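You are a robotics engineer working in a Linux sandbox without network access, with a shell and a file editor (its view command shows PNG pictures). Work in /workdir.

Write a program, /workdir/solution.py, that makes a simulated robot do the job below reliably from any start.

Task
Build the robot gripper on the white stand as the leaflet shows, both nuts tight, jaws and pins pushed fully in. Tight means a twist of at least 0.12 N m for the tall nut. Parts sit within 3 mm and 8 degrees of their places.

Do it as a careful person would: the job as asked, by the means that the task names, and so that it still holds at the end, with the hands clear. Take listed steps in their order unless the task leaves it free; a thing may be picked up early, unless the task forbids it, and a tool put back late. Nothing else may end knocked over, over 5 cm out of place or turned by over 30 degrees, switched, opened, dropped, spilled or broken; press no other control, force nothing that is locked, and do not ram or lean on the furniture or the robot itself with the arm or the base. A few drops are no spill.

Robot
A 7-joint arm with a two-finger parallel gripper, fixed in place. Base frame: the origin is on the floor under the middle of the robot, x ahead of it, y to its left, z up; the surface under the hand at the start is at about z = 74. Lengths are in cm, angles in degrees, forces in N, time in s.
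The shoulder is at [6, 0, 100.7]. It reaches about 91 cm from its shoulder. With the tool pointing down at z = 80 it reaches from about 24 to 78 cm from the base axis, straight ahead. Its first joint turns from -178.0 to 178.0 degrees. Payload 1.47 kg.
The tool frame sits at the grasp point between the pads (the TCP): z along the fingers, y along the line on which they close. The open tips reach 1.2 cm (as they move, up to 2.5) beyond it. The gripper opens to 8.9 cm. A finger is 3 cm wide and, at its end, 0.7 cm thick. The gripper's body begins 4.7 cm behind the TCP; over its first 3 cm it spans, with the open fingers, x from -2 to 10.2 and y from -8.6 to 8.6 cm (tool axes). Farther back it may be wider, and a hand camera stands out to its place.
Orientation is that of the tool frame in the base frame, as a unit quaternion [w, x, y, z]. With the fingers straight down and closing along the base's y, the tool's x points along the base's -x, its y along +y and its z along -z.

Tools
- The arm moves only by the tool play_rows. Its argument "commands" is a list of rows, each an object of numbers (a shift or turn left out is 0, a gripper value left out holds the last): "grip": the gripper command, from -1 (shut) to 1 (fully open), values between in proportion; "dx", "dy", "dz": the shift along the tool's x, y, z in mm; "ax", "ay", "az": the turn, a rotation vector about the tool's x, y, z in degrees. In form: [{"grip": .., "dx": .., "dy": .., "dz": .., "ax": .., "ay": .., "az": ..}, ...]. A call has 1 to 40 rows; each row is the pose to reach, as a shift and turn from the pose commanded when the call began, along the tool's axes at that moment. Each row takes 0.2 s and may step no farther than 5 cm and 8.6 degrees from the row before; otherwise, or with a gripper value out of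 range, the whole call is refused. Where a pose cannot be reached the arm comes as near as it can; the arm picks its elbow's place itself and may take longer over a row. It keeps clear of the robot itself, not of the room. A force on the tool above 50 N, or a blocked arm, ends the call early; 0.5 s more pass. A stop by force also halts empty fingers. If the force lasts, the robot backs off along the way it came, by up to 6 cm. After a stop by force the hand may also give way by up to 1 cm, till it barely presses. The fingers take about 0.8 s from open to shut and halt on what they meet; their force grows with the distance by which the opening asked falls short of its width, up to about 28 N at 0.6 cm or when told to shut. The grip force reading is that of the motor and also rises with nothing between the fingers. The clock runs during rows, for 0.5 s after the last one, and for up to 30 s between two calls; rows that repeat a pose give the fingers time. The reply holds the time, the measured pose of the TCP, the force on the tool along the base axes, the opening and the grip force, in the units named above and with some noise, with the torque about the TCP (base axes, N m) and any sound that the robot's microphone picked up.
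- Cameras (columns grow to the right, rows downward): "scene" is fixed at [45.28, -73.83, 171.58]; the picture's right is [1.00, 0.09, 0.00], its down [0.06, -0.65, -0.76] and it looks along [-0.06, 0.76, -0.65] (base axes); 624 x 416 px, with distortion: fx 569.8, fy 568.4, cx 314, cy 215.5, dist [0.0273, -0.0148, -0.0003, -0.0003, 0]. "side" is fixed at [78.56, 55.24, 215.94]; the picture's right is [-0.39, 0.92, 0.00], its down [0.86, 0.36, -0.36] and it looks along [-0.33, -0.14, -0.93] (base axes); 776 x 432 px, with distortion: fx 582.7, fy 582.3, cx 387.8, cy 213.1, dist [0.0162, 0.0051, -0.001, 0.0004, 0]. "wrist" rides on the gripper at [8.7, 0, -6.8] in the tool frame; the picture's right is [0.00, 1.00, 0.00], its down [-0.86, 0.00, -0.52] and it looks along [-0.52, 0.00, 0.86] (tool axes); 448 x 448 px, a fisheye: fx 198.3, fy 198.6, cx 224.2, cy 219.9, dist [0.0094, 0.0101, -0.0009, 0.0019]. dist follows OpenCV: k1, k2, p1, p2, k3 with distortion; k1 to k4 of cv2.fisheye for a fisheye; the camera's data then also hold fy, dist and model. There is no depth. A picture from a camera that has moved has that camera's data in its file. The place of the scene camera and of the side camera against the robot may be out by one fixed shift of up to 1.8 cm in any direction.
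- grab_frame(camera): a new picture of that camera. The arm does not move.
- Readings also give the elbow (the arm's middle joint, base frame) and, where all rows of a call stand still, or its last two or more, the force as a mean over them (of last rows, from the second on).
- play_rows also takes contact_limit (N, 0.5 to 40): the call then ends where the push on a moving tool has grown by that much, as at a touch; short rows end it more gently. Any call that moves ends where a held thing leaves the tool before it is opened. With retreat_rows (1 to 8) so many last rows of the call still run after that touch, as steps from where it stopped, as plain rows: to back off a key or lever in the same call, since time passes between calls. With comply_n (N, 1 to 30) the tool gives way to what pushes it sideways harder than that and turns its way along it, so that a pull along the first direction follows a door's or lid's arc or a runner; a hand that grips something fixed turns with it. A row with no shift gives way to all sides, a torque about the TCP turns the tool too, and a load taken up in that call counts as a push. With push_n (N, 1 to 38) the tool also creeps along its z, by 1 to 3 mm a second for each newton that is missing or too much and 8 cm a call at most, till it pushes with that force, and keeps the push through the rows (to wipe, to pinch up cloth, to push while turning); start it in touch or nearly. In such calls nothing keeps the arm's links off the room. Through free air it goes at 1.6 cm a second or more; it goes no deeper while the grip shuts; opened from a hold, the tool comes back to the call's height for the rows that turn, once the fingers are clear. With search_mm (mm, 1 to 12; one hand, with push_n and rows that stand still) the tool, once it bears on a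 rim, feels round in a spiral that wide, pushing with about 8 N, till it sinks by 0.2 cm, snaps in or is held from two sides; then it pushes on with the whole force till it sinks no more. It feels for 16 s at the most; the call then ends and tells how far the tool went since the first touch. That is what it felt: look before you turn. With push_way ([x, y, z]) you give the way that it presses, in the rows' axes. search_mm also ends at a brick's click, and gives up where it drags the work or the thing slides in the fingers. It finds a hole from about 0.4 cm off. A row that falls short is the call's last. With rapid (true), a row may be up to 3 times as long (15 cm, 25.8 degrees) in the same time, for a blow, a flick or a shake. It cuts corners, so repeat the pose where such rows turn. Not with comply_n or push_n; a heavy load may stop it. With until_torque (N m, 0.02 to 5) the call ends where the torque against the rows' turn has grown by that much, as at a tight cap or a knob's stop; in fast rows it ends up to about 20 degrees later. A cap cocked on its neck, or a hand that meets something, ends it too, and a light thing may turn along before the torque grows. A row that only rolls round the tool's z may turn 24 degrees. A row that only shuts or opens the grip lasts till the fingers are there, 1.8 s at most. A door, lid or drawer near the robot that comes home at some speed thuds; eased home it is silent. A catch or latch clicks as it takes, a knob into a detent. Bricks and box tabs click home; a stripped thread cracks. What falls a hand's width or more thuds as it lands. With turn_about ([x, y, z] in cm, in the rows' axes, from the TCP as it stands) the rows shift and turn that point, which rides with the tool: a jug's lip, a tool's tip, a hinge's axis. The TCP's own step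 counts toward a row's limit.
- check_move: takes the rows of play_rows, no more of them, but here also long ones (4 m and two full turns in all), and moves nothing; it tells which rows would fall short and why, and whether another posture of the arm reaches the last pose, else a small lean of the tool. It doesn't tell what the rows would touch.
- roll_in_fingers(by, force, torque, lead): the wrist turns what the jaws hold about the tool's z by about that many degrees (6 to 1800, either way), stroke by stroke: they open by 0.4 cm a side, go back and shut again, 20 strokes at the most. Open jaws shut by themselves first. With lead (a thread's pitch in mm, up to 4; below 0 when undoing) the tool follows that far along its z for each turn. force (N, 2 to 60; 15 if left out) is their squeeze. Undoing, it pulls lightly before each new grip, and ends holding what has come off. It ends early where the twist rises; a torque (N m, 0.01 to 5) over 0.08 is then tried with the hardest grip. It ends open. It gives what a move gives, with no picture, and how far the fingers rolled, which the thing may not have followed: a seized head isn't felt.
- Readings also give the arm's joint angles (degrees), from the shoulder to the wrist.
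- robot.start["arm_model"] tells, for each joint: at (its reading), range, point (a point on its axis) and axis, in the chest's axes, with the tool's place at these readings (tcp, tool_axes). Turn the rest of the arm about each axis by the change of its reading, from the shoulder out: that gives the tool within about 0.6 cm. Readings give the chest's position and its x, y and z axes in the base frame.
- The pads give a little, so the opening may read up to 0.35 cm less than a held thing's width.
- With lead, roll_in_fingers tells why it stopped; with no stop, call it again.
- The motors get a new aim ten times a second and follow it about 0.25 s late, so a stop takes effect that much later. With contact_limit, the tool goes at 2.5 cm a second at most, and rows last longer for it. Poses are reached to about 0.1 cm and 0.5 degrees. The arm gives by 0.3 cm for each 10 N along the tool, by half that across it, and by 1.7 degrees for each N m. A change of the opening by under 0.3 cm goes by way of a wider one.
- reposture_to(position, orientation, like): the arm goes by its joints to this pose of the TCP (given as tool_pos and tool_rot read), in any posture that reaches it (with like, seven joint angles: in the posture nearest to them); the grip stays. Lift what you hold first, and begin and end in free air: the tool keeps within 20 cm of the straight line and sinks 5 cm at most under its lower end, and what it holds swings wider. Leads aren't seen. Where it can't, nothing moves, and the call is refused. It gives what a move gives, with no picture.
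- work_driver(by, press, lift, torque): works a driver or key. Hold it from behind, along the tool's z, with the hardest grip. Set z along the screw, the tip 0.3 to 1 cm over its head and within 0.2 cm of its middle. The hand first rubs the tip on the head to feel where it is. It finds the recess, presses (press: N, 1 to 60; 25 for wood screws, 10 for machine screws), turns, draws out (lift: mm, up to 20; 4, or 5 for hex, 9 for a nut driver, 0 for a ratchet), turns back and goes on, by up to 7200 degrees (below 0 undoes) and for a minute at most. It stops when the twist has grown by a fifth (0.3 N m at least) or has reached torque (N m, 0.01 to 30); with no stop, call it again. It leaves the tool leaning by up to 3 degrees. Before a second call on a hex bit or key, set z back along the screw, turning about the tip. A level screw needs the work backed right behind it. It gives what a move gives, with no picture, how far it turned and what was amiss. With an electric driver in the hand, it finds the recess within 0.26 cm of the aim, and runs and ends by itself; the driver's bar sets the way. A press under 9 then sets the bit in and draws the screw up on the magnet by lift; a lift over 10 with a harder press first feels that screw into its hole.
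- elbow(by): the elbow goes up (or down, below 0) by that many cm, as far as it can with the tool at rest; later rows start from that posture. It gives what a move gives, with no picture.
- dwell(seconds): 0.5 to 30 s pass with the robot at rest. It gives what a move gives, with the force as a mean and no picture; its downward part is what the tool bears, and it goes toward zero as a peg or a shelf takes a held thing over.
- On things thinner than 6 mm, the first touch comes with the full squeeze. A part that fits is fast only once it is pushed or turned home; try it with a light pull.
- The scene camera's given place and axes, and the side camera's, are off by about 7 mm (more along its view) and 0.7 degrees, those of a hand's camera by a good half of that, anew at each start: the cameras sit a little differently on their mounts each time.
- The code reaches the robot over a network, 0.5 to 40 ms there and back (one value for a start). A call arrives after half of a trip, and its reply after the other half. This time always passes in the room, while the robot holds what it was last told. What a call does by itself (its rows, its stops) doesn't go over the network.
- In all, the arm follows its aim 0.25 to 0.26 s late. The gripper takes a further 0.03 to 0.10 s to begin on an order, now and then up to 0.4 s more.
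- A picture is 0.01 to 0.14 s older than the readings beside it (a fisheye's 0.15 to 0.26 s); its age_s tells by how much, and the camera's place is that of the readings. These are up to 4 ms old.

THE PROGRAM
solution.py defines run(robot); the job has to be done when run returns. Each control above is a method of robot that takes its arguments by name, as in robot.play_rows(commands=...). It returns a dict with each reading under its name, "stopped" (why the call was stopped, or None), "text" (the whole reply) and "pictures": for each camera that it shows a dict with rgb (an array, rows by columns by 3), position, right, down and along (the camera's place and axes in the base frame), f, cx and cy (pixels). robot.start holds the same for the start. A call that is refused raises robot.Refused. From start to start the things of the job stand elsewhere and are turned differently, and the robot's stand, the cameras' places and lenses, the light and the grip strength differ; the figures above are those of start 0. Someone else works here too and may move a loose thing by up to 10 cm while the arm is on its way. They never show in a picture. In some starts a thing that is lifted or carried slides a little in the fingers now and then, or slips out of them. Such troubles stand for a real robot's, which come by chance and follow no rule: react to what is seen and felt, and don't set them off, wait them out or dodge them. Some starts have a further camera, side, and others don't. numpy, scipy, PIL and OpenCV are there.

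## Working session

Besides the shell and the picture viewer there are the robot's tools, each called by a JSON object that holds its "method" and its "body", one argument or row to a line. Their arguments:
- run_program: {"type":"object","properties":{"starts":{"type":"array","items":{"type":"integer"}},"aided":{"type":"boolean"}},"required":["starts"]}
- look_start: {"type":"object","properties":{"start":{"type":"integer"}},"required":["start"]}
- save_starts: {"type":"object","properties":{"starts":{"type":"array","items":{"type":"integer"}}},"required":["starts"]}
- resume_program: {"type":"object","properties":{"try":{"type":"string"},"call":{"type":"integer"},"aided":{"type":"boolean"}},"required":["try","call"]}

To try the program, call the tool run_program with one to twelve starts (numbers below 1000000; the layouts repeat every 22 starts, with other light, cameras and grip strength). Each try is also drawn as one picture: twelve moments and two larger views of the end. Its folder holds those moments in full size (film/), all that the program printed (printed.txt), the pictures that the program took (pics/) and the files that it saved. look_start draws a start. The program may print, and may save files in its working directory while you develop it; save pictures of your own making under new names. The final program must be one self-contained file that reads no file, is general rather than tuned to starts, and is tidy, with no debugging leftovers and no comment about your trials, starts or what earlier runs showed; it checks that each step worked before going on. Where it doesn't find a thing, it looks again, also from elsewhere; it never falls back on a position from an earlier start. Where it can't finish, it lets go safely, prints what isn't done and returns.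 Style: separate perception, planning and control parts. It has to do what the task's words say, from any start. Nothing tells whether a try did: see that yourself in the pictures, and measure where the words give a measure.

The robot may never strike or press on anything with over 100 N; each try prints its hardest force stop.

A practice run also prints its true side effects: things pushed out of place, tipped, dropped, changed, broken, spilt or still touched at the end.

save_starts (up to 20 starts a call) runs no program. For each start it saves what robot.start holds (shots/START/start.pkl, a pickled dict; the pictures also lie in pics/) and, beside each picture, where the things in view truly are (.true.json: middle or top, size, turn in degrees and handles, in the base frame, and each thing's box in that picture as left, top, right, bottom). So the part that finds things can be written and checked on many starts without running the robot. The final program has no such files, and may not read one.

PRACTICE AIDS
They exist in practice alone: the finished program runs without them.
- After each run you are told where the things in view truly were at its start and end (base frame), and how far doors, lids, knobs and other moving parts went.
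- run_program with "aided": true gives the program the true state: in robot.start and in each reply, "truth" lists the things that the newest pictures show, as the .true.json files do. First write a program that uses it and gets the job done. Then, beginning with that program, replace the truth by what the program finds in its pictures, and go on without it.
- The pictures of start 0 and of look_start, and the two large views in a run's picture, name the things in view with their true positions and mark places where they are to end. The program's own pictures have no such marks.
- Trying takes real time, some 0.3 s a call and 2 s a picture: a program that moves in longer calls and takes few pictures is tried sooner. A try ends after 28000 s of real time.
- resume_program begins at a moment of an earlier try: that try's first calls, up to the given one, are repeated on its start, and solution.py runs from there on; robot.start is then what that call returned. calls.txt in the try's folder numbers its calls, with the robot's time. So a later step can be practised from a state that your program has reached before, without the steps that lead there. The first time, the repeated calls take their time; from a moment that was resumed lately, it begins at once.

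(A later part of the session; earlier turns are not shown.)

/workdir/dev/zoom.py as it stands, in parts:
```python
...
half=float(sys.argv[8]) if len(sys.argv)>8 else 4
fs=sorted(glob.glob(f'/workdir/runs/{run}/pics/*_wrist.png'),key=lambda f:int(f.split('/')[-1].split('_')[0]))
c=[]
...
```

View /workdir/pics/v.png

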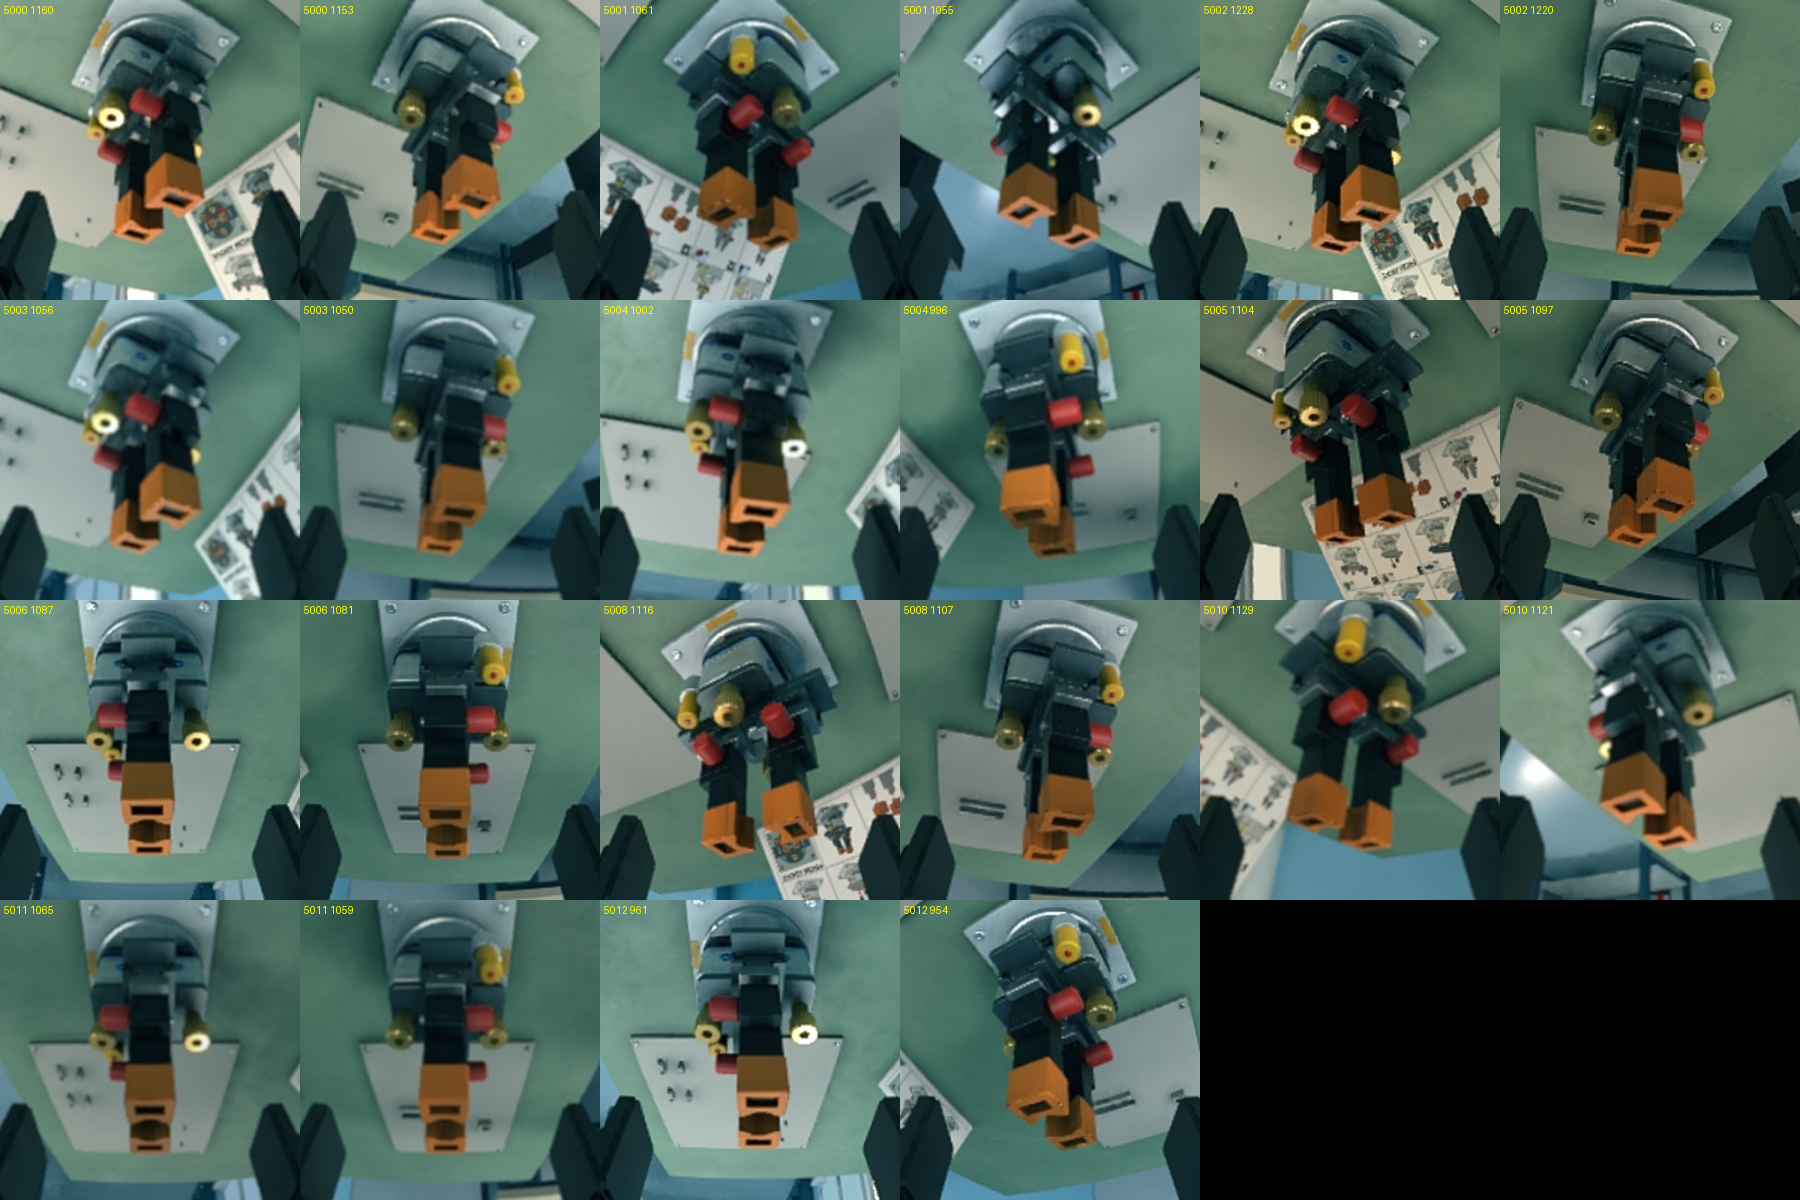

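{"method": "run_program", "body": {
  "starts": [5013,5014,5015,5016,5017,5018,5019,5020,5021,5007,5009]
}}

```text
start 5013: the program ran to its end; ended at 1267 s after 702 calls; force stops 0; side effects: none; picture: runs/040_start5013/film.png
truly, at the start (base frame, cm): adapter plate middle [58.8, 1.4, 75.1], turned -10.0 degrees; flat gasket middle [51.6, 10.9, 75.8], turned -88.0 degrees; gripper housing middle [52.8, 30.8, 76.2], turned 115.0 degrees; return spring middle [38.5, 22.9, 75.6], turned -42.0 degrees; gripper piston middle [37.2, 2.9, 76.5], turned 21.0 degrees; piston sensor middle [47.8, 20.3, 77.0], turned -153.0 degrees; jaw guide middle [48.7, -30.7, 75.8], turned 164.0 degrees; base jaw middle [32.9, -46.8, 76.8], turned -125.0 degrees; gripper finger middle [30.9, -41.3, 77.1], turned -136.0 degrees; locking pin middle [35.2, -15.6, 74.7], turned -80.0 degrees; finger pad middle [46.0, -49.4, 75.8], turned 93.0 degrees; base jaw middle [56.3, -12.6, 76.0], turned 163.0 degrees; gripper finger middle [30.0, -33.6, 77.1], turned 140.0 degrees; locking pin middle [61.3, -39.3, 74.7], turned -170.0 degrees; finger pad middle [30.5, -13.0, 75.0], turned -173.0 degrees; tall nut middle [27.8, -29.3, 75.3], turned 102.0 degrees
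truly, at the end (base frame, cm): adapter plate middle [47.0, -12.0, 77.5], turned -90.0 degrees; flat gasket middle [47.0, -12.0, 78.2], turned 90.0 degrees; gripper housing middle [47.0, -13.0, 80.1], turned -90.0 degrees; return spring middle [47.0, -11.9, 82.1], turned -95.0 degrees; gripper piston middle [37.2, 2.9, 76.5], turned 21.0 degrees; piston sensor middle [44.3, -15.6, 80.9], turned 82.0 degrees; jaw guide middle [48.7, -30.7, 75.8], turned 164.0 degrees; base jaw middle [32.9, -46.8, 76.8], turned -125.0 degrees; gripper finger middle [30.9, -41.3, 77.1], turned -136.0 degrees; locking pin middle [35.2, -15.6, 74.7], turned -80.0 degrees; finger pad middle [46.0, -49.4, 75.8], turned 93.0 degrees; base jaw middle [61.7, -18.2, 76.0], turned 162.0 degrees; gripper finger middle [30.0, -33.6, 77.1], turned 140.0 degrees; locking pin middle [61.3, -39.3, 74.7], turned -170.0 degrees; finger pad middle [30.5, -13.0, 75.0], turned -173.0 degrees; tall nut middle [27.8, -29.3, 75.3], turned 102.0 degrees
clearing the stand: the jaw is not where it was seen
spring: the part does not sit in its place
spring: the part does not sit in its place
spring: the spring is nowhere to be seen
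spring: the spring is nowhere to be seen
spring: the spring is nowhere to be seen
spring: the spring is not where it was seen
spring: the spring is nowhere to be seen
spring: the spring is nowhere to be seen
spring: the spring is nowhere to be seen
spring: the spring is nowhere to be seen
spring: the spring is nowhere to be seen
spring: the spring is nowhere to be seen
spring: the spring is nowhere to be seen
spring: the spring is nowhere to be seen
Not done: spring, piston, jaw guide, front nut, back nut, right jaw, left jaw, right finger, left finger, right pin, left pin, right pad, left pad

start 5014: the program ran to its end; ended at 1772 s after 975 calls; force stops 0; side effects: none; picture: runs/040_start5014/film.png
truly, at the start (base frame, cm): adapter plate middle [34.2, 3.0, 75.0], turned -64.0 degrees; flat gasket middle [48.5, 15.6, 75.7], turned -93.0 degrees; gripper housing middle [37.8, 28.1, 76.6], turned 95.0 degrees; return spring middle [39.9, -23.5, 75.6], turned -22.0 degrees; gripper piston middle [52.2, -14.5, 76.2], turned -127.0 degrees; piston sensor middle [47.7, 10.3, 77.0], turned -32.0 degrees; jaw guide middle [49.5, -29.0, 75.8], turned -86.0 degrees; base jaw middle [34.2, -5.6, 76.0], turned 69.0 degrees; gripper finger middle [60.4, -1.0, 77.1], turned -9.0 degrees; locking pin middle [50.3, -39.4, 75.5], turned 26.0 degrees; finger pad middle [33.5, -10.9, 75.0], turned -97.0 degrees; base jaw middle [54.2, -4.6, 76.5], turned 131.0 degrees; gripper finger middle [28.8, -47.7, 75.0], turned -66.0 degrees; locking pin middle [30.3, -38.2, 74.7], turned 47.0 degrees; finger pad middle [72.9, -32.3, 75.0], turned -98.0 degrees; tall nut middle [51.8, -18.5, 76.1], turned -46.0 degrees
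truly, at the end (base frame, cm): adapter plate middle [47.0, -7.0, 77.5], turned -90.0 degrees; flat gasket middle [47.0, -7.0, 78.2], turned 90.0 degrees; gripper housing middle [47.0, -8.1, 80.1], turned -90.0 degrees; return spring middle [47.1, -7.0, 79.7], turned 17.0 degrees; gripper piston middle [47.0, -7.0, 82.2], turned -12.0 degrees; piston sensor middle [44.3, -10.7, 80.9], turned -140.0 degrees; jaw guide middle [47.0, -7.1, 82.9], turned -90.0 degrees; base jaw middle [47.1, -4.7, 84.6], turned 89.0 degrees; gripper finger middle [47.1, -9.3, 88.0], turned -90.0 degrees; locking pin middle [46.5, -9.3, 85.7], turned -88.0 degrees; finger pad middle [47.1, -8.7, 90.4], turned -90.0 degrees; base jaw middle [47.1, -9.3, 84.6], turned 90.0 degrees; gripper finger middle [47.1, -4.6, 88.0], turned 89.0 degrees; locking pin middle [46.5, -4.6, 85.7], turned -91.0 degrees; finger pad middle [47.1, -5.2, 90.4], turned 89.0 degrees; tall nut middle [44.0, -7.0, 83.9], turned -49.0 degrees
The gripper is built.

start 5015: the program ran to its end; ended at 2047 s after 1155 calls; force stops 0; side effects: none; picture: runs/040_start5015/film.png
truly, at the start (base frame, cm): adapter plate middle [13.2, 45.8, 75.3], turned 14.0 degrees; flat gasket middle [32.9, 44.7, 75.4], turned -66.0 degrees; gripper housing middle [27.7, 58.2, 76.6], turned 74.0 degrees; return spring middle [23.1, 27.5, 74.8], turned 53.0 degrees; gripper piston middle [7.9, 58.2, 75.7], turned -138.0 degrees; piston sensor middle [43.8, 22.4, 77.2], turned -154.0 degrees; jaw guide middle [34.6, 19.6, 75.0], turned 109.0 degrees; base jaw middle [61.4, 7.1, 76.8], turned -38.0 degrees; gripper finger middle [61.6, 15.7, 77.9], turned -177.0 degrees; locking pin middle [42.9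, 37.9, 74.7], turned -66.0 degrees; finger pad middle [45.6, 13.4, 75.8], turned 11.0 degrees; base jaw middle [54.1, 33.6, 76.0], turned 176.0 degrees; gripper finger middle [44.1, 6.7, 77.1], turned -54.0 degrees; locking pin middle [59.9, -7.1, 75.0], turned -6.0 degrees; finger pad middle [72.2, 24.3, 75.0], turned -89.0 degrees; tall nut middle [51.0, 12.6, 76.1], turned 139.0 degrees
truly, at the end (base frame, cm): adapter plate middle [45.3, 28.3, 77.5], turned -45.0 degrees; flat gasket middle [45.3, 28.3, 78.2], turned 135.0 degrees; gripper housing middle [46.0, 27.6, 80.1], turned -45.0 degrees; return spring middle [45.3, 28.3, 79.7], turned 31.0 degrees; gripper piston middle [45.3, 28.4, 82.2], turned 168.0 degrees; piston sensor middle [45.9, 23.9, 80.9], turned 108.0 degrees; jaw guide middle [45.3, 28.3, 82.9], turned -45.0 degrees; base jaw middle [43.6, 30.0, 84.6], turned 135.0 degrees; gripper finger middle [46.9, 26.8, 88.0], turned -45.0 degrees; locking pin middle [46.5, 26.3, 85.7], turned -41.0 degrees; finger pad middle [46.5, 27.2, 90.4], turned -45.0 degrees; base jaw middle [46.9, 26.8, 84.6], turned 135.0 degrees; gripper finger middle [43.6, 30.0, 88.0], turned 135.0 degrees; locking pin middle [43.2, 29.6, 85.7], turned -47.0 degrees; finger pad middle [44.0, 29.6, 90.4], turned 135.0 degrees; tall nut middle [43.1, 26.2, 83.9], turned 101.0 degrees
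left pad: the part has slipped out of the fingers
left pad: the part does not go in
left pad: the pad is not where it was seen
The gripper is built.

start 5016: the program ran to its end; ended at 1741 s after 1001 calls; force stops 0; side effects: none; picture: runs/040_start5016/film.png
truly, at the start (base frame, cm): adapter plate middle [32.5, 56.6, 75.3], turned 112.0 degrees; flat gasket middle [19.1, 54.6, 75.6], turned -39.0 degrees; gripper housing middle [15.1, 74.1, 76.6], turned 88.0 degrees; return spring middle [24.6, 42.8, 75.4], turned -150.0 degrees; gripper piston middle [20.4, 32.4, 75.7], turned 149.0 degrees; piston sensor middle [11.7, 41.2, 76.2], turned 0.0 degrees; jaw guide middle [64.3, 3.7, 75.0], turned -140.0 degrees; base jaw middle [70.1, 23.8, 76.0], turned -48.0 degrees; gripper finger middle [42.4, 48.5, 77.1], turned 48.0 degrees; locking pin middle [46.5, 16.6, 75.5], turned -64.0 degrees; finger pad middle [47.0, 37.7, 75.4], turned 59.0 degrees; base jaw middle [18.7, 39.2, 76.5], turned -167.0 degrees; gripper finger middle [31.6, 25.5, 75.0], turned 46.0 degrees; locking pin middle [55.3, 24.8, 75.5], turned 69.0 degrees; finger pad middle [59.6, 37.9, 75.0], turned -66.0 degrees; tall nut middle [52.7, -1.7, 75.3], turned 3.0 degrees
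truly, at the end (base frame, cm): adapter plate middle [34.7, 38.9, 77.5], turned 135.0 degrees; flat gasket middle [34.7, 38.9, 78.2], turned -45.0 degrees; gripper housing middle [35.4, 38.1, 80.1], turned -45.0 degrees; return spring middle [34.5, 38.9, 79.7], turned 104.0 degrees; gripper piston middle [34.6, 38.9, 82.2], turned 142.0 degrees; piston sensor middle [35.3, 34.4, 80.9], turned 50.0 degrees; jaw guide middle [34.7, 38.8, 82.9], turned -45.0 degrees; base jaw middle [33.0, 40.6, 84.6], turned 134.0 degrees; gripper finger middle [36.3, 37.3, 88.0], turned -47.0 degrees; locking pin middle [32.5, 40.1, 85.7], turned -51.0 degrees; finger pad middle [35.8, 37.7, 90.4], turned -46.0 degrees; base jaw middle [36.2, 37.3, 84.6], turned -47.0 degrees; gripper finger middle [33.0, 40.6, 88.0], turned 134.0 degrees; locking pin middle [35.8, 36.8, 85.7], turned -46.0 degrees; finger pad middle [33.4, 40.1, 90.4], turned 134.0 degrees; tall nut middle [36.8, 41.0, 83.9], turned 40.0 degrees
right finger: the finger is not where it was seen
The gripper is built.

start 5017: the program ran to its end; ended at 1634 s after 910 calls; force stops 0; side effects: none; picture: runs/040_start5017/film.png
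truly, at the start (base frame, cm): adapter plate middle [50.0, 12.9, 75.5], turned -122.0 degrees; flat gasket middle [49.4, 27.6, 75.8], turned -95.0 degrees; gripper housing middle [33.5, 28.3, 76.0], turned 21.0 degrees; return spring middle [37.4, 14.0, 75.4], turned 61.0 degrees; gripper piston middle [30.9, 8.7, 75.7], turned -50.0 degrees; piston sensor middle [66.9, 35.9, 76.2], turned -94.0 degrees; jaw guide middle [43.1, -45.9, 75.0], turned -105.0 degrees; base jaw middle [59.4, -7.7, 76.0], turned 72.0 degrees; gripper finger middle [65.2, -31.9, 77.1], turned 1.0 degrees; locking pin middle [37.9, -20.7, 75.5], turned -150.0 degrees; finger pad middle [33.3, 3.4, 75.0], turned -76.0 degrees; base jaw middle [48.4, -28.2, 76.8], turned 73.0 degrees; gripper finger middle [53.2, -20.1, 77.9], turned 23.0 degrees; locking pin middle [61.9, 3.2, 74.7], turned 171.0 degrees; finger pad middle [61.7, -21.8, 75.0], turned 141.0 degrees; tall nut middle [55.0, 3.6, 75.3], turned -34.0 degrees
truly, at the end (base frame, cm): adapter plate middle [47.0, 2.9, 77.5], turned -90.0 degrees; flat gasket middle [47.1, 3.0, 78.2], turned -90.0 degrees; gripper housing middle [47.1, 1.9, 80.1], turned -90.0 degrees; return spring middle [47.1, 2.9, 79.7], turned 13.0 degrees; gripper piston middle [47.1, 3.1, 82.3], turned -78.0 degrees; piston sensor middle [44.4, -0.6, 80.9], turned 147.0 degrees; jaw guide middle [47.1, 3.0, 82.9], turned 90.0 degrees; base jaw middle [47.1, 0.8, 84.6], turned 90.0 degrees; gripper finger middle [47.1, 5.4, 88.0], turned 91.0 degrees; locking pin middle [46.5, 5.4, 85.7], turned -88.0 degrees; finger pad middle [47.1, 1.4, 90.4], turned -90.0 degrees; base jaw middle [47.1, 5.4, 84.6], turned -89.0 degrees; gripper finger middle [47.1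, 0.8, 88.0], turned -90.0 degrees; locking pin middle [46.5, 0.8, 85.7], turned -90.0 degrees; finger pad middle [47.1, 4.8, 90.4], turned 91.0 degrees; tall nut middle [44.0, 3.0, 83.9], turned -66.0 degrees
The gripper is built.

start 5018: the program ran to its end; ended at 1965 s after 1177 calls; force stops 0; side effects: none; picture: runs/040_start5018/film.png
truly, at the start (base frame, cm): adapter plate middle [11.5, 44.5, 75.1], turned -50.0 degrees; flat gasket middle [21.9, 56.8, 75.6], turned -38.0 degrees; gripper housing middle [8.1, 54.0, 76.6], turned 52.0 degrees; return spring middle [4.4, 65.9, 74.8], turned -156.0 degrees; gripper piston middle [42.1, 47.3, 75.7], turned 161.0 degrees; piston sensor middle [17.6, 36.1, 76.2], turned 79.0 degrees; jaw guide middle [54.5, 21.0, 75.8], turned -36.0 degrees; base jaw middle [32.0, 22.7, 76.0], turned 159.0 degrees; gripper finger middle [33.1, 20.7, 76.7], turned 135.0 degrees; locking pin middle [58.3, -0.8, 75.0], turned 17.0 degrees; finger pad middle [66.4, 3.2, 75.0], turned 25.0 degrees; base jaw middle [61.8, 34.7, 76.0], turned -141.0 degrees; gripper finger middle [30.6, 28.2, 77.1], turned 22.0 degrees; locking pin middle [75.5, 17.2, 74.7], turned -50.0 degrees; finger pad middle [48.8, 10.1, 75.8], turned -159.0 degrees; tall nut middle [40.1, 6.5, 75.3], turned -11.0 degrees
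truly, at the end (base frame, cm): adapter plate middle [38.2, 35.4, 77.5], turned -45.0 degrees; flat gasket middle [38.2, 35.3, 78.2], turned -45.0 degrees; gripper housing middle [38.9, 34.6, 80.1], turned -45.0 degrees; return spring middle [38.0, 35.4, 79.7], turned 153.0 degrees; gripper piston middle [38.2, 35.4, 82.2], turned 101.0 degrees; piston sensor middle [38.8, 31.0, 80.9], turned -57.0 degrees; jaw guide middle [38.2, 35.3, 82.9], turned 135.0 degrees; base jaw middle [39.8, 33.8, 84.6], turned -45.0 degrees; gripper finger middle [36.5, 37.1, 88.0], turned 136.0 degrees; locking pin middle [36.1, 36.6, 85.7], turned -46.0 degrees; finger pad middle [36.9, 36.7, 90.4], turned 136.0 degrees; base jaw middle [36.5, 37.0, 84.6], turned 136.0 degrees; gripper finger middle [39.8, 33.8, 88.0], turned -45.0 degrees; locking pin middle [39.4, 33.3, 85.7], turned -45.0 degrees; finger pad middle [39.4, 34.2, 90.4], turned -45.0 degrees; tall nut middle [40.3, 37.5, 83.9], turned 6.0 degrees
adapter plate: the part has slipped out of the fingers
adapter plate: the part has slipped out of the fingers
sensor: the part has slipped out of the fingers
jaw guide: the guide has been moved
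jaw guide: the guide is not where it was seen
The gripper is built.

start 5019: the program ran to its end; ended at 1827 s after 1032 calls; force stops 0; side effects: none; picture: runs/040_start5019/film.png
truly, at the start (base frame, cm): adapter plate middle [50.9, 38.7, 74.5], turned 144.0 degrees; flat gasket middle [29.6, 51.1, 75.6], turned -45.0 degrees; gripper housing middle [11.1, 48.3, 76.6], turned 105.0 degrees; return spring middle [47.2, 27.6, 75.5], turned -75.0 degrees; gripper piston middle [30.2, 74.9, 75.7], turned 69.0 degrees; piston sensor middle [30.2, 61.1, 76.2], turned 5.0 degrees; jaw guide middle [32.4, 24.3, 75.0], turned -16.0 degrees; base jaw middle [24.0, 44.2, 76.8], turned 85.0 degrees; gripper finger middle [63.0, -11.5, 77.1], turned 53.0 degrees; locking pin middle [73.8, 3.5, 74.7], turned -86.0 degrees; finger pad middle [52.8, 8.3, 75.8], turned 166.0 degrees; base jaw middle [69.4, 24.7, 76.0], turned -157.0 degrees; gripper finger middle [39.6, 17.2, 77.1], turned 35.0 degrees; locking pin middle [63.7, 17.5, 75.5], turned -43.0 degrees; finger pad middle [49.1, 2.8, 75.5], turned 84.0 degrees; tall nut middle [53.0, 22.8, 76.1], turned -131.0 degrees
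truly, at the end (base frame, cm): adapter plate middle [41.7, 31.8, 77.5], turned 135.0 degrees; flat gasket middle [41.7, 31.8, 78.2], turned 135.0 degrees; gripper housing middle [42.5, 31.0, 80.1], turned -45.0 degrees; return spring middle [41.7, 31.7, 79.7], turned -154.0 degrees; gripper piston middle [41.7, 31.9, 82.2], turned -34.0 degrees; piston sensor middle [42.3, 27.4, 80.9], turned 75.0 degrees; jaw guide middle [41.8, 31.8, 82.9], turned -45.0 degrees; base jaw middle [43.4, 30.3, 84.6], turned -45.0 degrees; gripper finger middle [40.1, 33.6, 88.0], turned 134.0 degrees; locking pin middle [39.7, 33.1, 85.7], turned 135.0 degrees; finger pad middle [43.0, 30.7, 90.4], turned -45.0 degrees; base jaw middle [40.1, 33.6, 84.6], turned 134.0 degrees; gripper finger middle [43.4, 30.3, 88.0], turned -45.0 degrees; locking pin middle [42.9, 29.8, 85.7], turned 137.0 degrees; finger pad middle [40.5, 33.2, 90.4], turned 135.0 degrees; tall nut middle [39.6, 29.7, 83.9], turned -132.0 degrees
left finger: the part has slipped out of the fingers
left pin: the part has slipped out of the fingers
The gripper is built.

start 5020: the program ran to its end; ended at 1683 s after 949 calls; force stops 0; side effects: none; picture: runs/040_start5020/film.png
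truly, at the start (base frame, cm): adapter plate middle [29.0, 36.9, 75.0], turned 47.0 degrees; flat gasket middle [26.3, 58.3, 75.8], turned -39.0 degrees; gripper housing middle [18.0, 63.1, 76.6], turned 138.0 degrees; return spring middle [33.4, 68.0, 74.8], turned -53.0 degrees; gripper piston middle [26.8, 48.1, 76.5], turned 29.0 degrees; piston sensor middle [47.3, 50.9, 76.2], turned -4.0 degrees; jaw guide middle [77.9, 27.9, 75.0], turned 54.0 degrees; base jaw middle [32.3, 29.9, 76.0], turned -122.0 degrees; gripper finger middle [46.0, 11.1, 77.1], turned 172.0 degrees; locking pin middle [34.8, 43.7, 74.7], turned -68.0 degrees; finger pad middle [59.6, 1.5, 75.8], turned 51.0 degrees; base jaw middle [45.1, 26.5, 76.8], turned 156.0 degrees; gripper finger middle [51.8, 4.3, 77.1], turned 105.0 degrees; locking pin middle [56.6, 22.7, 75.5], turned -85.0 degrees; finger pad middle [73.4, 13.0, 75.4], turned 78.0 degrees; tall nut middle [62.6, 12.6, 76.1], turned 159.0 degrees
truly, at the end (base frame, cm): adapter plate middle [41.7, 38.9, 77.5], turned 135.0 degrees; flat gasket middle [41.7, 38.9, 78.2], turned -45.0 degrees; gripper housing middle [42.5, 38.2, 80.1], turned -45.0 degrees; return spring middle [41.7, 38.9, 79.7], turned -85.0 degrees; gripper piston middle [41.7, 39.0, 82.2], turned 11.0 degrees; piston sensor middle [42.3, 34.5, 80.9], turned 76.0 degrees; jaw guide middle [41.7, 38.9, 82.9], turned -46.0 degrees; base jaw middle [40.1, 40.6, 84.6], turned 135.0 degrees; gripper finger middle [43.4, 37.4, 88.0], turned -46.0 degrees; locking pin middle [39.7, 40.2, 85.7], turned -29.0 degrees; finger pad middle [40.5, 40.3, 90.4], turned 135.0 degrees; base jaw middle [43.3, 37.4, 84.6], turned 134.0 degrees; gripper finger middle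 [40.1, 40.7, 88.0], turned 135.0 degrees; locking pin middle [42.9, 36.9, 85.7], turned -45.0 degrees; finger pad middle [42.9, 37.7, 90.4], turned -46.0 degrees; tall nut middle [39.6, 36.8, 83.9], turned 174.0 degrees
right pin: the pin has been moved
right pin: the pin is not where it was seen
The gripper is built.

start 5021: the program ran to its end; ended at 1733 s after 969 calls; force stops 0; side effects: none; picture: runs/040_start5021/film.png
truly, at the start (base frame, cm): adapter plate middle [37.3, 16.5, 74.5], turned 29.0 degrees; flat gasket middle [30.7, 48.4, 75.8], turned -45.0 degrees; gripper housing middle [16.9, 50.3, 76.6], turned -7.0 degrees; return spring middle [50.3, 19.5, 75.4], turned -44.0 degrees; gripper piston middle [35.8, 44.0, 76.5], turned 163.0 degrees; piston sensor middle [58.1, 36.0, 76.2], turned -44.0 degrees; jaw guide middle [66.0, 22.2, 75.7], turned 157.0 degrees; base jaw middle [32.8, 28.2, 76.4], turned -45.0 degrees; gripper finger middle [52.5, 38.9, 77.1], turned 154.0 degrees; locking pin middle [70.4, -1.5, 75.5], turned -21.0 degrees; finger pad middle [58.7, 31.1, 75.0], turned 10.0 degrees; base jaw middle [59.9, 13.8, 76.8], turned -173.0 degrees; gripper finger middle [84.3, 4.3, 75.0], turned 69.0 degrees; locking pin middle [66.6, -12.5, 74.7], turned -129.0 degrees; finger pad middle [83.0, -2.4, 75.0], turned 100.0 degrees; tall nut middle [58.9, -10.6, 75.3], turned 163.0 degrees
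truly, at the end (base frame, cm): adapter plate middle [45.3, 28.3, 77.5], turned 135.0 degrees; flat gasket middle [45.3, 28.3, 78.2], turned -45.0 degrees; gripper housing middle [46.0, 27.5, 80.1], turned -46.0 degrees; return spring middle [45.4, 28.3, 79.7], turned 57.0 degrees; gripper piston middle [45.2, 28.3, 82.3], turned 125.0 degrees; piston sensor middle [45.9, 23.8, 80.9], turned -71.0 degrees; jaw guide middle [45.2, 28.3, 82.9], turned 135.0 degrees; base jaw middle [46.8, 26.7, 84.6], turned -46.0 degrees; gripper finger middle [46.8, 26.8, 88.0], turned -46.0 degrees; locking pin middle [46.4, 26.3, 85.7], turned -45.0 degrees; finger pad middle [46.4, 27.2, 90.4], turned -46.0 degrees; base jaw middle [43.5, 30.1, 84.6], turned 136.0 degrees; gripper finger middle [43.5, 30.1, 88.0], turned 136.0 degrees; locking pin middle [43.1, 29.6, 85.7], turned -45.0 degrees; finger pad middle [43.9, 29.7, 90.4], turned 136.0 degrees; tall nut middle [47.4, 30.4, 83.9], turned 179.0 degrees
The gripper is built.

start 5007: the program ran to its end; ended at 1679 s after 959 calls; force stops 0; side effects: none; picture: runs/040_start5007/film.png
truly, at the start (base frame, cm): adapter plate middle [13.7, 59.0, 74.5], turned 2.0 degrees; flat gasket middle [-15.8, 49.4, 75.8], turned 0.0 degrees; gripper housing middle [-24.9, 39.7, 76.6], turned 21.0 degrees; return spring middle [0.6, 35.4, 74.8], turned -96.0 degrees; gripper piston middle [-9.2, 52.5, 76.5], turned -63.0 degrees; piston sensor middle [-3.9, 46.5, 77.0], turned 74.0 degrees; jaw guide middle [36.1, 44.4, 75.8], turned 103.0 degrees; base jaw middle [15.0, 44.2, 76.0], turned 102.0 degrees; gripper finger middle [7.0, 60.5, 77.1], turned -50.0 degrees; locking pin middle [1.0,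 52.0, 75.7], turned 2.0 degrees; finger pad middle [31.3, 57.1, 75.8], turned 86.0 degrees; base jaw middle [8.3, 37.5, 76.0], turned -69.0 degrees; gripper finger middle [45.5, 38.7, 77.9], turned -159.0 degrees; locking pin middle [51.5, 33.1, 74.7], turned -129.0 degrees; finger pad middle [39.9, 54.1, 75.8], turned 53.0 degrees; tall nut middle [28.1, 29.2, 75.3], turned -96.0 degrees
truly, at the end (base frame, cm): adapter plate middle [7.0, 47.0, 77.5], turned -180.0 degrees; flat gasket middle [7.0, 47.0, 78.2], turned -180.0 degrees; gripper housing middle [8.1, 46.9, 80.1], turned 0.0 degrees; return spring middle [7.0, 47.0, 79.7], turned -108.0 degrees; gripper piston middle [7.0, 47.0, 82.2], turned -80.0 degrees; piston sensor middle [10.5, 44.2, 80.9], turned -24.0 degrees; jaw guide middle [7.1, 47.0, 82.9], turned 180.0 degrees; base jaw middle [4.7, 47.0, 84.6], turned 180.0 degrees; gripper finger middle [9.3, 47.1, 88.0], turned 0.0 degrees; locking pin middle [9.3, 46.4, 85.7], turned 5.0 degrees; finger pad middle [8.8, 47.0, 90.4], turned 0.0 degrees; base jaw middle [9.3, 47.0, 84.6], turned 0.0 degrees; gripper finger middle [4.7, 47.1, 88.0], turned 180.0 degrees; locking pin middle [4.7, 46.4, 85.7], turned -1.0 degrees; finger pad middle [5.2, 47.0, 90.4], turned 180.0 degrees; tall nut middle [7.0, 50.0, 83.9], turned -87.0 degrees
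The gripper is built.

start 5009: the program ran to its end; ended at 1960 s after 1142 calls; force stops 0; side effects: none; picture: runs/040_start5009/film.png
truly, at the start (base frame, cm): adapter plate middle [45.3, 37.7, 75.2], turned -95.0 degrees; flat gasket middle [49.9, 54.5, 75.7], turned -88.0 degrees; gripper housing middle [49.9, 64.3, 76.6], turned -82.0 degrees; return spring middle [58.2, 34.9, 74.8], turned -61.0 degrees; gripper piston middle [32.0, 33.8, 75.7], turned -140.0 degrees; piston sensor middle [61.9, 45.3, 76.2], turned -94.0 degrees; jaw guide middle [54.1, 18.6, 75.9], turned -38.0 degrees; base jaw middle [32.1, 39.6, 76.0], turned -33.0 degrees; gripper finger middle [29.2, 10.1, 75.1], turned 141.0 degrees; locking pin middle [36.7, 24.7, 74.7], turned -173.0 degrees; finger pad middle [59.7, 5.3, 75.0], turned 160.0 degrees; base jaw middle [36.8, -4.5, 76.8], turned 113.0 degrees; gripper finger middle [68.9, 0.2, 77.1], turned 9.0 degrees; locking pin middle [32.6, -13.4, 74.7], turned -141.0 degrees; finger pad middle [40.2, 21.1, 75.4], turned 104.0 degrees; tall nut middle [61.3, -3.0, 75.3], turned -96.0 degrees
truly, at the end (base frame, cm): adapter plate middle [47.0, 28.0, 77.5], turned -90.0 degrees; flat gasket middle [47.0, 28.0, 78.2], turned -90.0 degrees; gripper housing middle [47.0, 26.9, 80.1], turned -90.0 degrees; return spring middle [47.1, 28.0, 79.8], turned -68.0 degrees; gripper piston middle [47.0, 28.0, 82.3], turned -166.0 degrees; piston sensor middle [44.3, 24.4, 80.9], turned -55.0 degrees; jaw guide middle [47.0, 28.0, 82.9], turned 90.0 degrees; base jaw middle [47.0, 25.8, 84.6], turned 90.0 degrees; gripper finger middle [47.1, 25.8, 88.0], turned -90.0 degrees; locking pin middle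 [46.4, 25.8, 85.7], turned -90.0 degrees; finger pad middle [47.1, 29.9, 90.4], turned 90.0 degrees; base jaw middle [47.1, 30.4, 84.6], turned -90.0 degrees; gripper finger middle [47.1, 30.4, 88.0], turned 90.0 degrees; locking pin middle [46.5, 30.4, 85.7], turned -91.0 degrees; finger pad middle [47.1, 26.4, 90.4], turned -90.0 degrees; tall nut middle [44.0, 28.0, 83.9], turned -94.0 degrees
right finger: the arm does not reach its aim
left pad: the part has slipped out of the fingers
The gripper is built.
```

```bash
cd /workdir && sed -n 190,400p runs/040_start5013/calls.txt | awk '{printf "%s:%d:%s ", $1,$2,substr($4,1,1)} END{print ""}'; ls runs/040_start5013/pics | grep png | sort -n | sed -n 45,110p | sed 's/_wrist.png//' | tr '\n' ' '; cat dev/zoom.py; grep -n -i -A7 "spring\|def housing" src/11_shapes.py | head -70; grep -n -i -A3 "spring" src/12_kinds.py
```

```text
190:286:d 191:286:g 192:289:r 193:290:d 194:290:g 195:293:r 196:294:d 197:294:g 198:295:p 199:299:r 200:300:p 201:301:p 202:302:d 203:302:g 204:304:p 205:305:p 206:311:p 207:313:p 208:314:p 209:315:d 210:315:g 211:317:p 212:319:p 213:321:p 214:322:p 215:324:p 216:325:p 217:326:p 218:327:r 219:329:p 220:329:p 221:330:d 222:330:g 223:333:r 224:334:d 225:334:g 226:336:r 227:337:d 228:337:g 229:340:r 230:341:d 231:341:g 232:344:r 233:345:d 234:345:g 235:348:r 236:349:d 237:349:g 238:350:p 239:354:r 240:355:p 241:356:p 242:357:d 243:357:g 244:359:p 245:360:p 246:366:p 247:368:p 248:369:p 249:370:d 250:370:g 251:372:p 252:374:p 253:375:p 254:376:p 255:377:p 256:378:p 257:381:r 258:382:p 259:383:p 260:384:d 261:384:g 262:387:r 263:388:d 264:388:g 265:390:r 266:391:d 267:391:g 268:393:r 269:394:d 270:394:g 271:397:r 272:398:d 273:398:g 274:401:r 275:402:d 276:402:g 277:404:p 278:407:r 279:408:p 280:408:p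 281:410:d 282:410:g 283:412:p 284:413:p 285:414:p 286:415:p 287:416:p 288:418:r 289:419:p 290:420:p 291:421:d 292:421:g 293:424:r 294:425:d 295:425:g 296:428:r 297:429:d 298:429:g 299:431:r 300:432:d 301:432:g 302:435:r 303:436:d 304:436:g 305:439:r 306:440:d 307:440:g 308:442:r 309:443:d 310:443:g 311:445:r 312:446:d 313:446:g 314:448:r 315:449:d 316:449:g 317:452:r 318:453:d 319:453:g 320:462:r 321:463:d 322:463:g 323:464:r 324:465:d 325:465:g 326:472:r 327:473:d 328:473:g 329:475:r 330:476:d 331:476:g 332:478:r 333:479:d 334:479:g 335:483:r 336:484:d 337:484:g 338:486:r 339:487:d 340:487:g 341:489:r 342:490:d 343:490:g 344:491:r 345:492:d 346:493:g 347:494:r 348:495:d 349:495:g 350:530:r 351:531:d 352:531:g 353:533:r 354:534:d 355:534:g 356:541:r 357:542:d 358:542:g 359:544:r 360:545:d 361:545:g 362:546:r 363:547:d 364:547:g 365:552:r 366:553:d 367:553:g 368:555:r 369:556:d 370:556:g 371:558:r 372:559:d 373:559:g 374:560:r 375:561:d 376:561:g 377:562:r 378:563:d 379:563:g 380:598:r 381:600:d 382:600:g 383:602:r 384:603:d 385:603:g 386:610:r 387:611:d 388:611:g 389:612:r 390:613:d 391:613:g 392:616:r 393:617:d 394:617:g 395:622:r 396:623:d 397:623:g 398:625:r 399:626:d 400:626:g 
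195 209 212 216 219 222 225 232 240 252 256 259 262 265 268 275 283 294 297 301 304 307 310 316 327 330 333 336 340 343 346 349 352 355 359 362 365 368 371 374 378 381 384 387 391 394 397 400 403 406 409 413 416 419 423 426 429 432 435 438 441 444 448 451 455 458 # zoom.py RUN_startN x y z [from to] : crops of the nearest wrist pictures round a point
import sys,glob,cv2,numpy as np,json
from lib import *
run=sys.argv[1];p=np.array(list(map(float,sys.argv[2:5])))
a,b=(int(sys.argv[5]),int(sys.argv[6])) if len(sys.argv)>5 else (0,10**6)
n=int(sys.argv[7]) if len(sys.argv)>7 else 8
half=float(sys.argv[8]) if len(sys.argv)>8 else 4
fs=sorted(glob.glob(f'/workdir/runs/{run}/pics/*_wrist.png'),key=lambda f:int(f.split('/')[-1].split('_')[0]))
c=[]
for f in fs:
    i=int(f.split('/')[-1].split('_')[0])
    if not a<=i<=b: continue
    j=json.load(open(f[:-3]+'json'))
    d=p-j['position']
    if d@j['along']/np.linalg.norm(d)>0.6: c.append((np.linalg.norm(d),i,f,j))
c=sorted(sorted(c,key=lambda x:x[0])[:n],key=lambda x:x[1])
ims=[]
for d,i,f,j in c:
    j['rgb']=cv2.imread(f)[...,::-1]
    v=View(j);px=v.project(p);h=half*198/d
    M=np.array([[150/h,0,150-px[0]*150/h],[0,150/h,150-px[1]*150/h]])
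    im=cv2.warpAffine(cv2.imread(f),M,(300,300),flags=cv2.INTER_CUBIC)
    cv2.putText(im,f"{i} d{d:.0f}",(4,16),0,.5,(0,255,255),1);ims.append(im)
while len(ims)%4:ims.append(ims[0]*0)
cv2.imwrite('/workdir/pics/v.png',np.vstack([np.hstack(ims[i:i+4]) for i in range(0,len(ims),4)]))
46:SPRING = Solid(
47-    rod(BLACK, 3.0, [0, 1.55]),
48-    rod(HOLE, 2.56, [0, 1.55]))
49-PISTON = Solid(
50-    rod(BRASS, 3.18, [(0, -0.15), 0.15, 0.9, (1.0, -0.07)]),
51-    rod(METAL, 1.18, [0.8, 3.25, (3.4, -0.15)]))
52-GUIDE = Solid(
53-    Block(SLATE, (11.2, 3.16), [0, 0.6]),
44:    Kind("spring", SPRING, BLACK, ROUND, (Z, X), reversible=True, crispness=0.8, steadiness=30),
45-    Kind("jaw", JAW, METAL, 2, (Z, X, Y), 2, crispness=0.87, steadiness=15))}
46-STAND_KIND = Kind("stand", STAND, METAL, 1, (Z,))
47-
```

```bash
cd /workdir/dev && python zoom.py 040_start5013 47 -11.9 82 200 345 20 4.5; sed -n 25,48p ../src/11_shapes.py
```

```text
LEAFLET_LEAN = turn(-28.3 * X)
LEAFLET = Solid(
    Block(PAPER, (42.9, 0.4), [0, 31.4], axes=LEAFLET_LEAN),
    Block(PAPER, (42.9, 16.5), [0, 0.4], at=(0, 8.4, 0)))
ADAPTER = Solid(
    Block(BLACK, (5.6, 8.4), [0, 1.05], 1.3),
    rod(HOLE, 1.68, [0, 1.05]),
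    *(rod(HOLE, 0.78, [0, 1.05], at=at) for at in STUDS))
GASKET = Solid(
    Block(BLUE, (4.8, 7.8), [0, 0.2], 0.6),
    rod(HOLE, 1.6, [0, 0.2]),
    *(rod(HOLE, 0.72, [0, 0.2], at=at) for at in STUDS))
HOUSING = Solid(
    Block(METAL, (4.8, 7.8), [0, 3.6], 0.6),
    rod(METAL, 1.85, [0.2, 2.15], at=BOSS),
    rod(HOLE, 1.12, [0.45, 2.15], at=BOSS),
    rod(HOLE, 3.42, [0.6, 3.6]),
    *(rod(HOLE, 0.82, [0, 3.6], at=at) for at in STUDS))
SENSOR = Solid(
    rod(METAL, 1.0, [(0, -0.12), 0.12, 2.1]),
    rod(YELLOW, 1.48, [1.95, 4.23, (4.38, -0.12)]))
SPRING = Solid(
    rod(BLACK, 3.0, [0, 1.55]),
    rod(HOLE, 2.56, [0, 1.55]))
```

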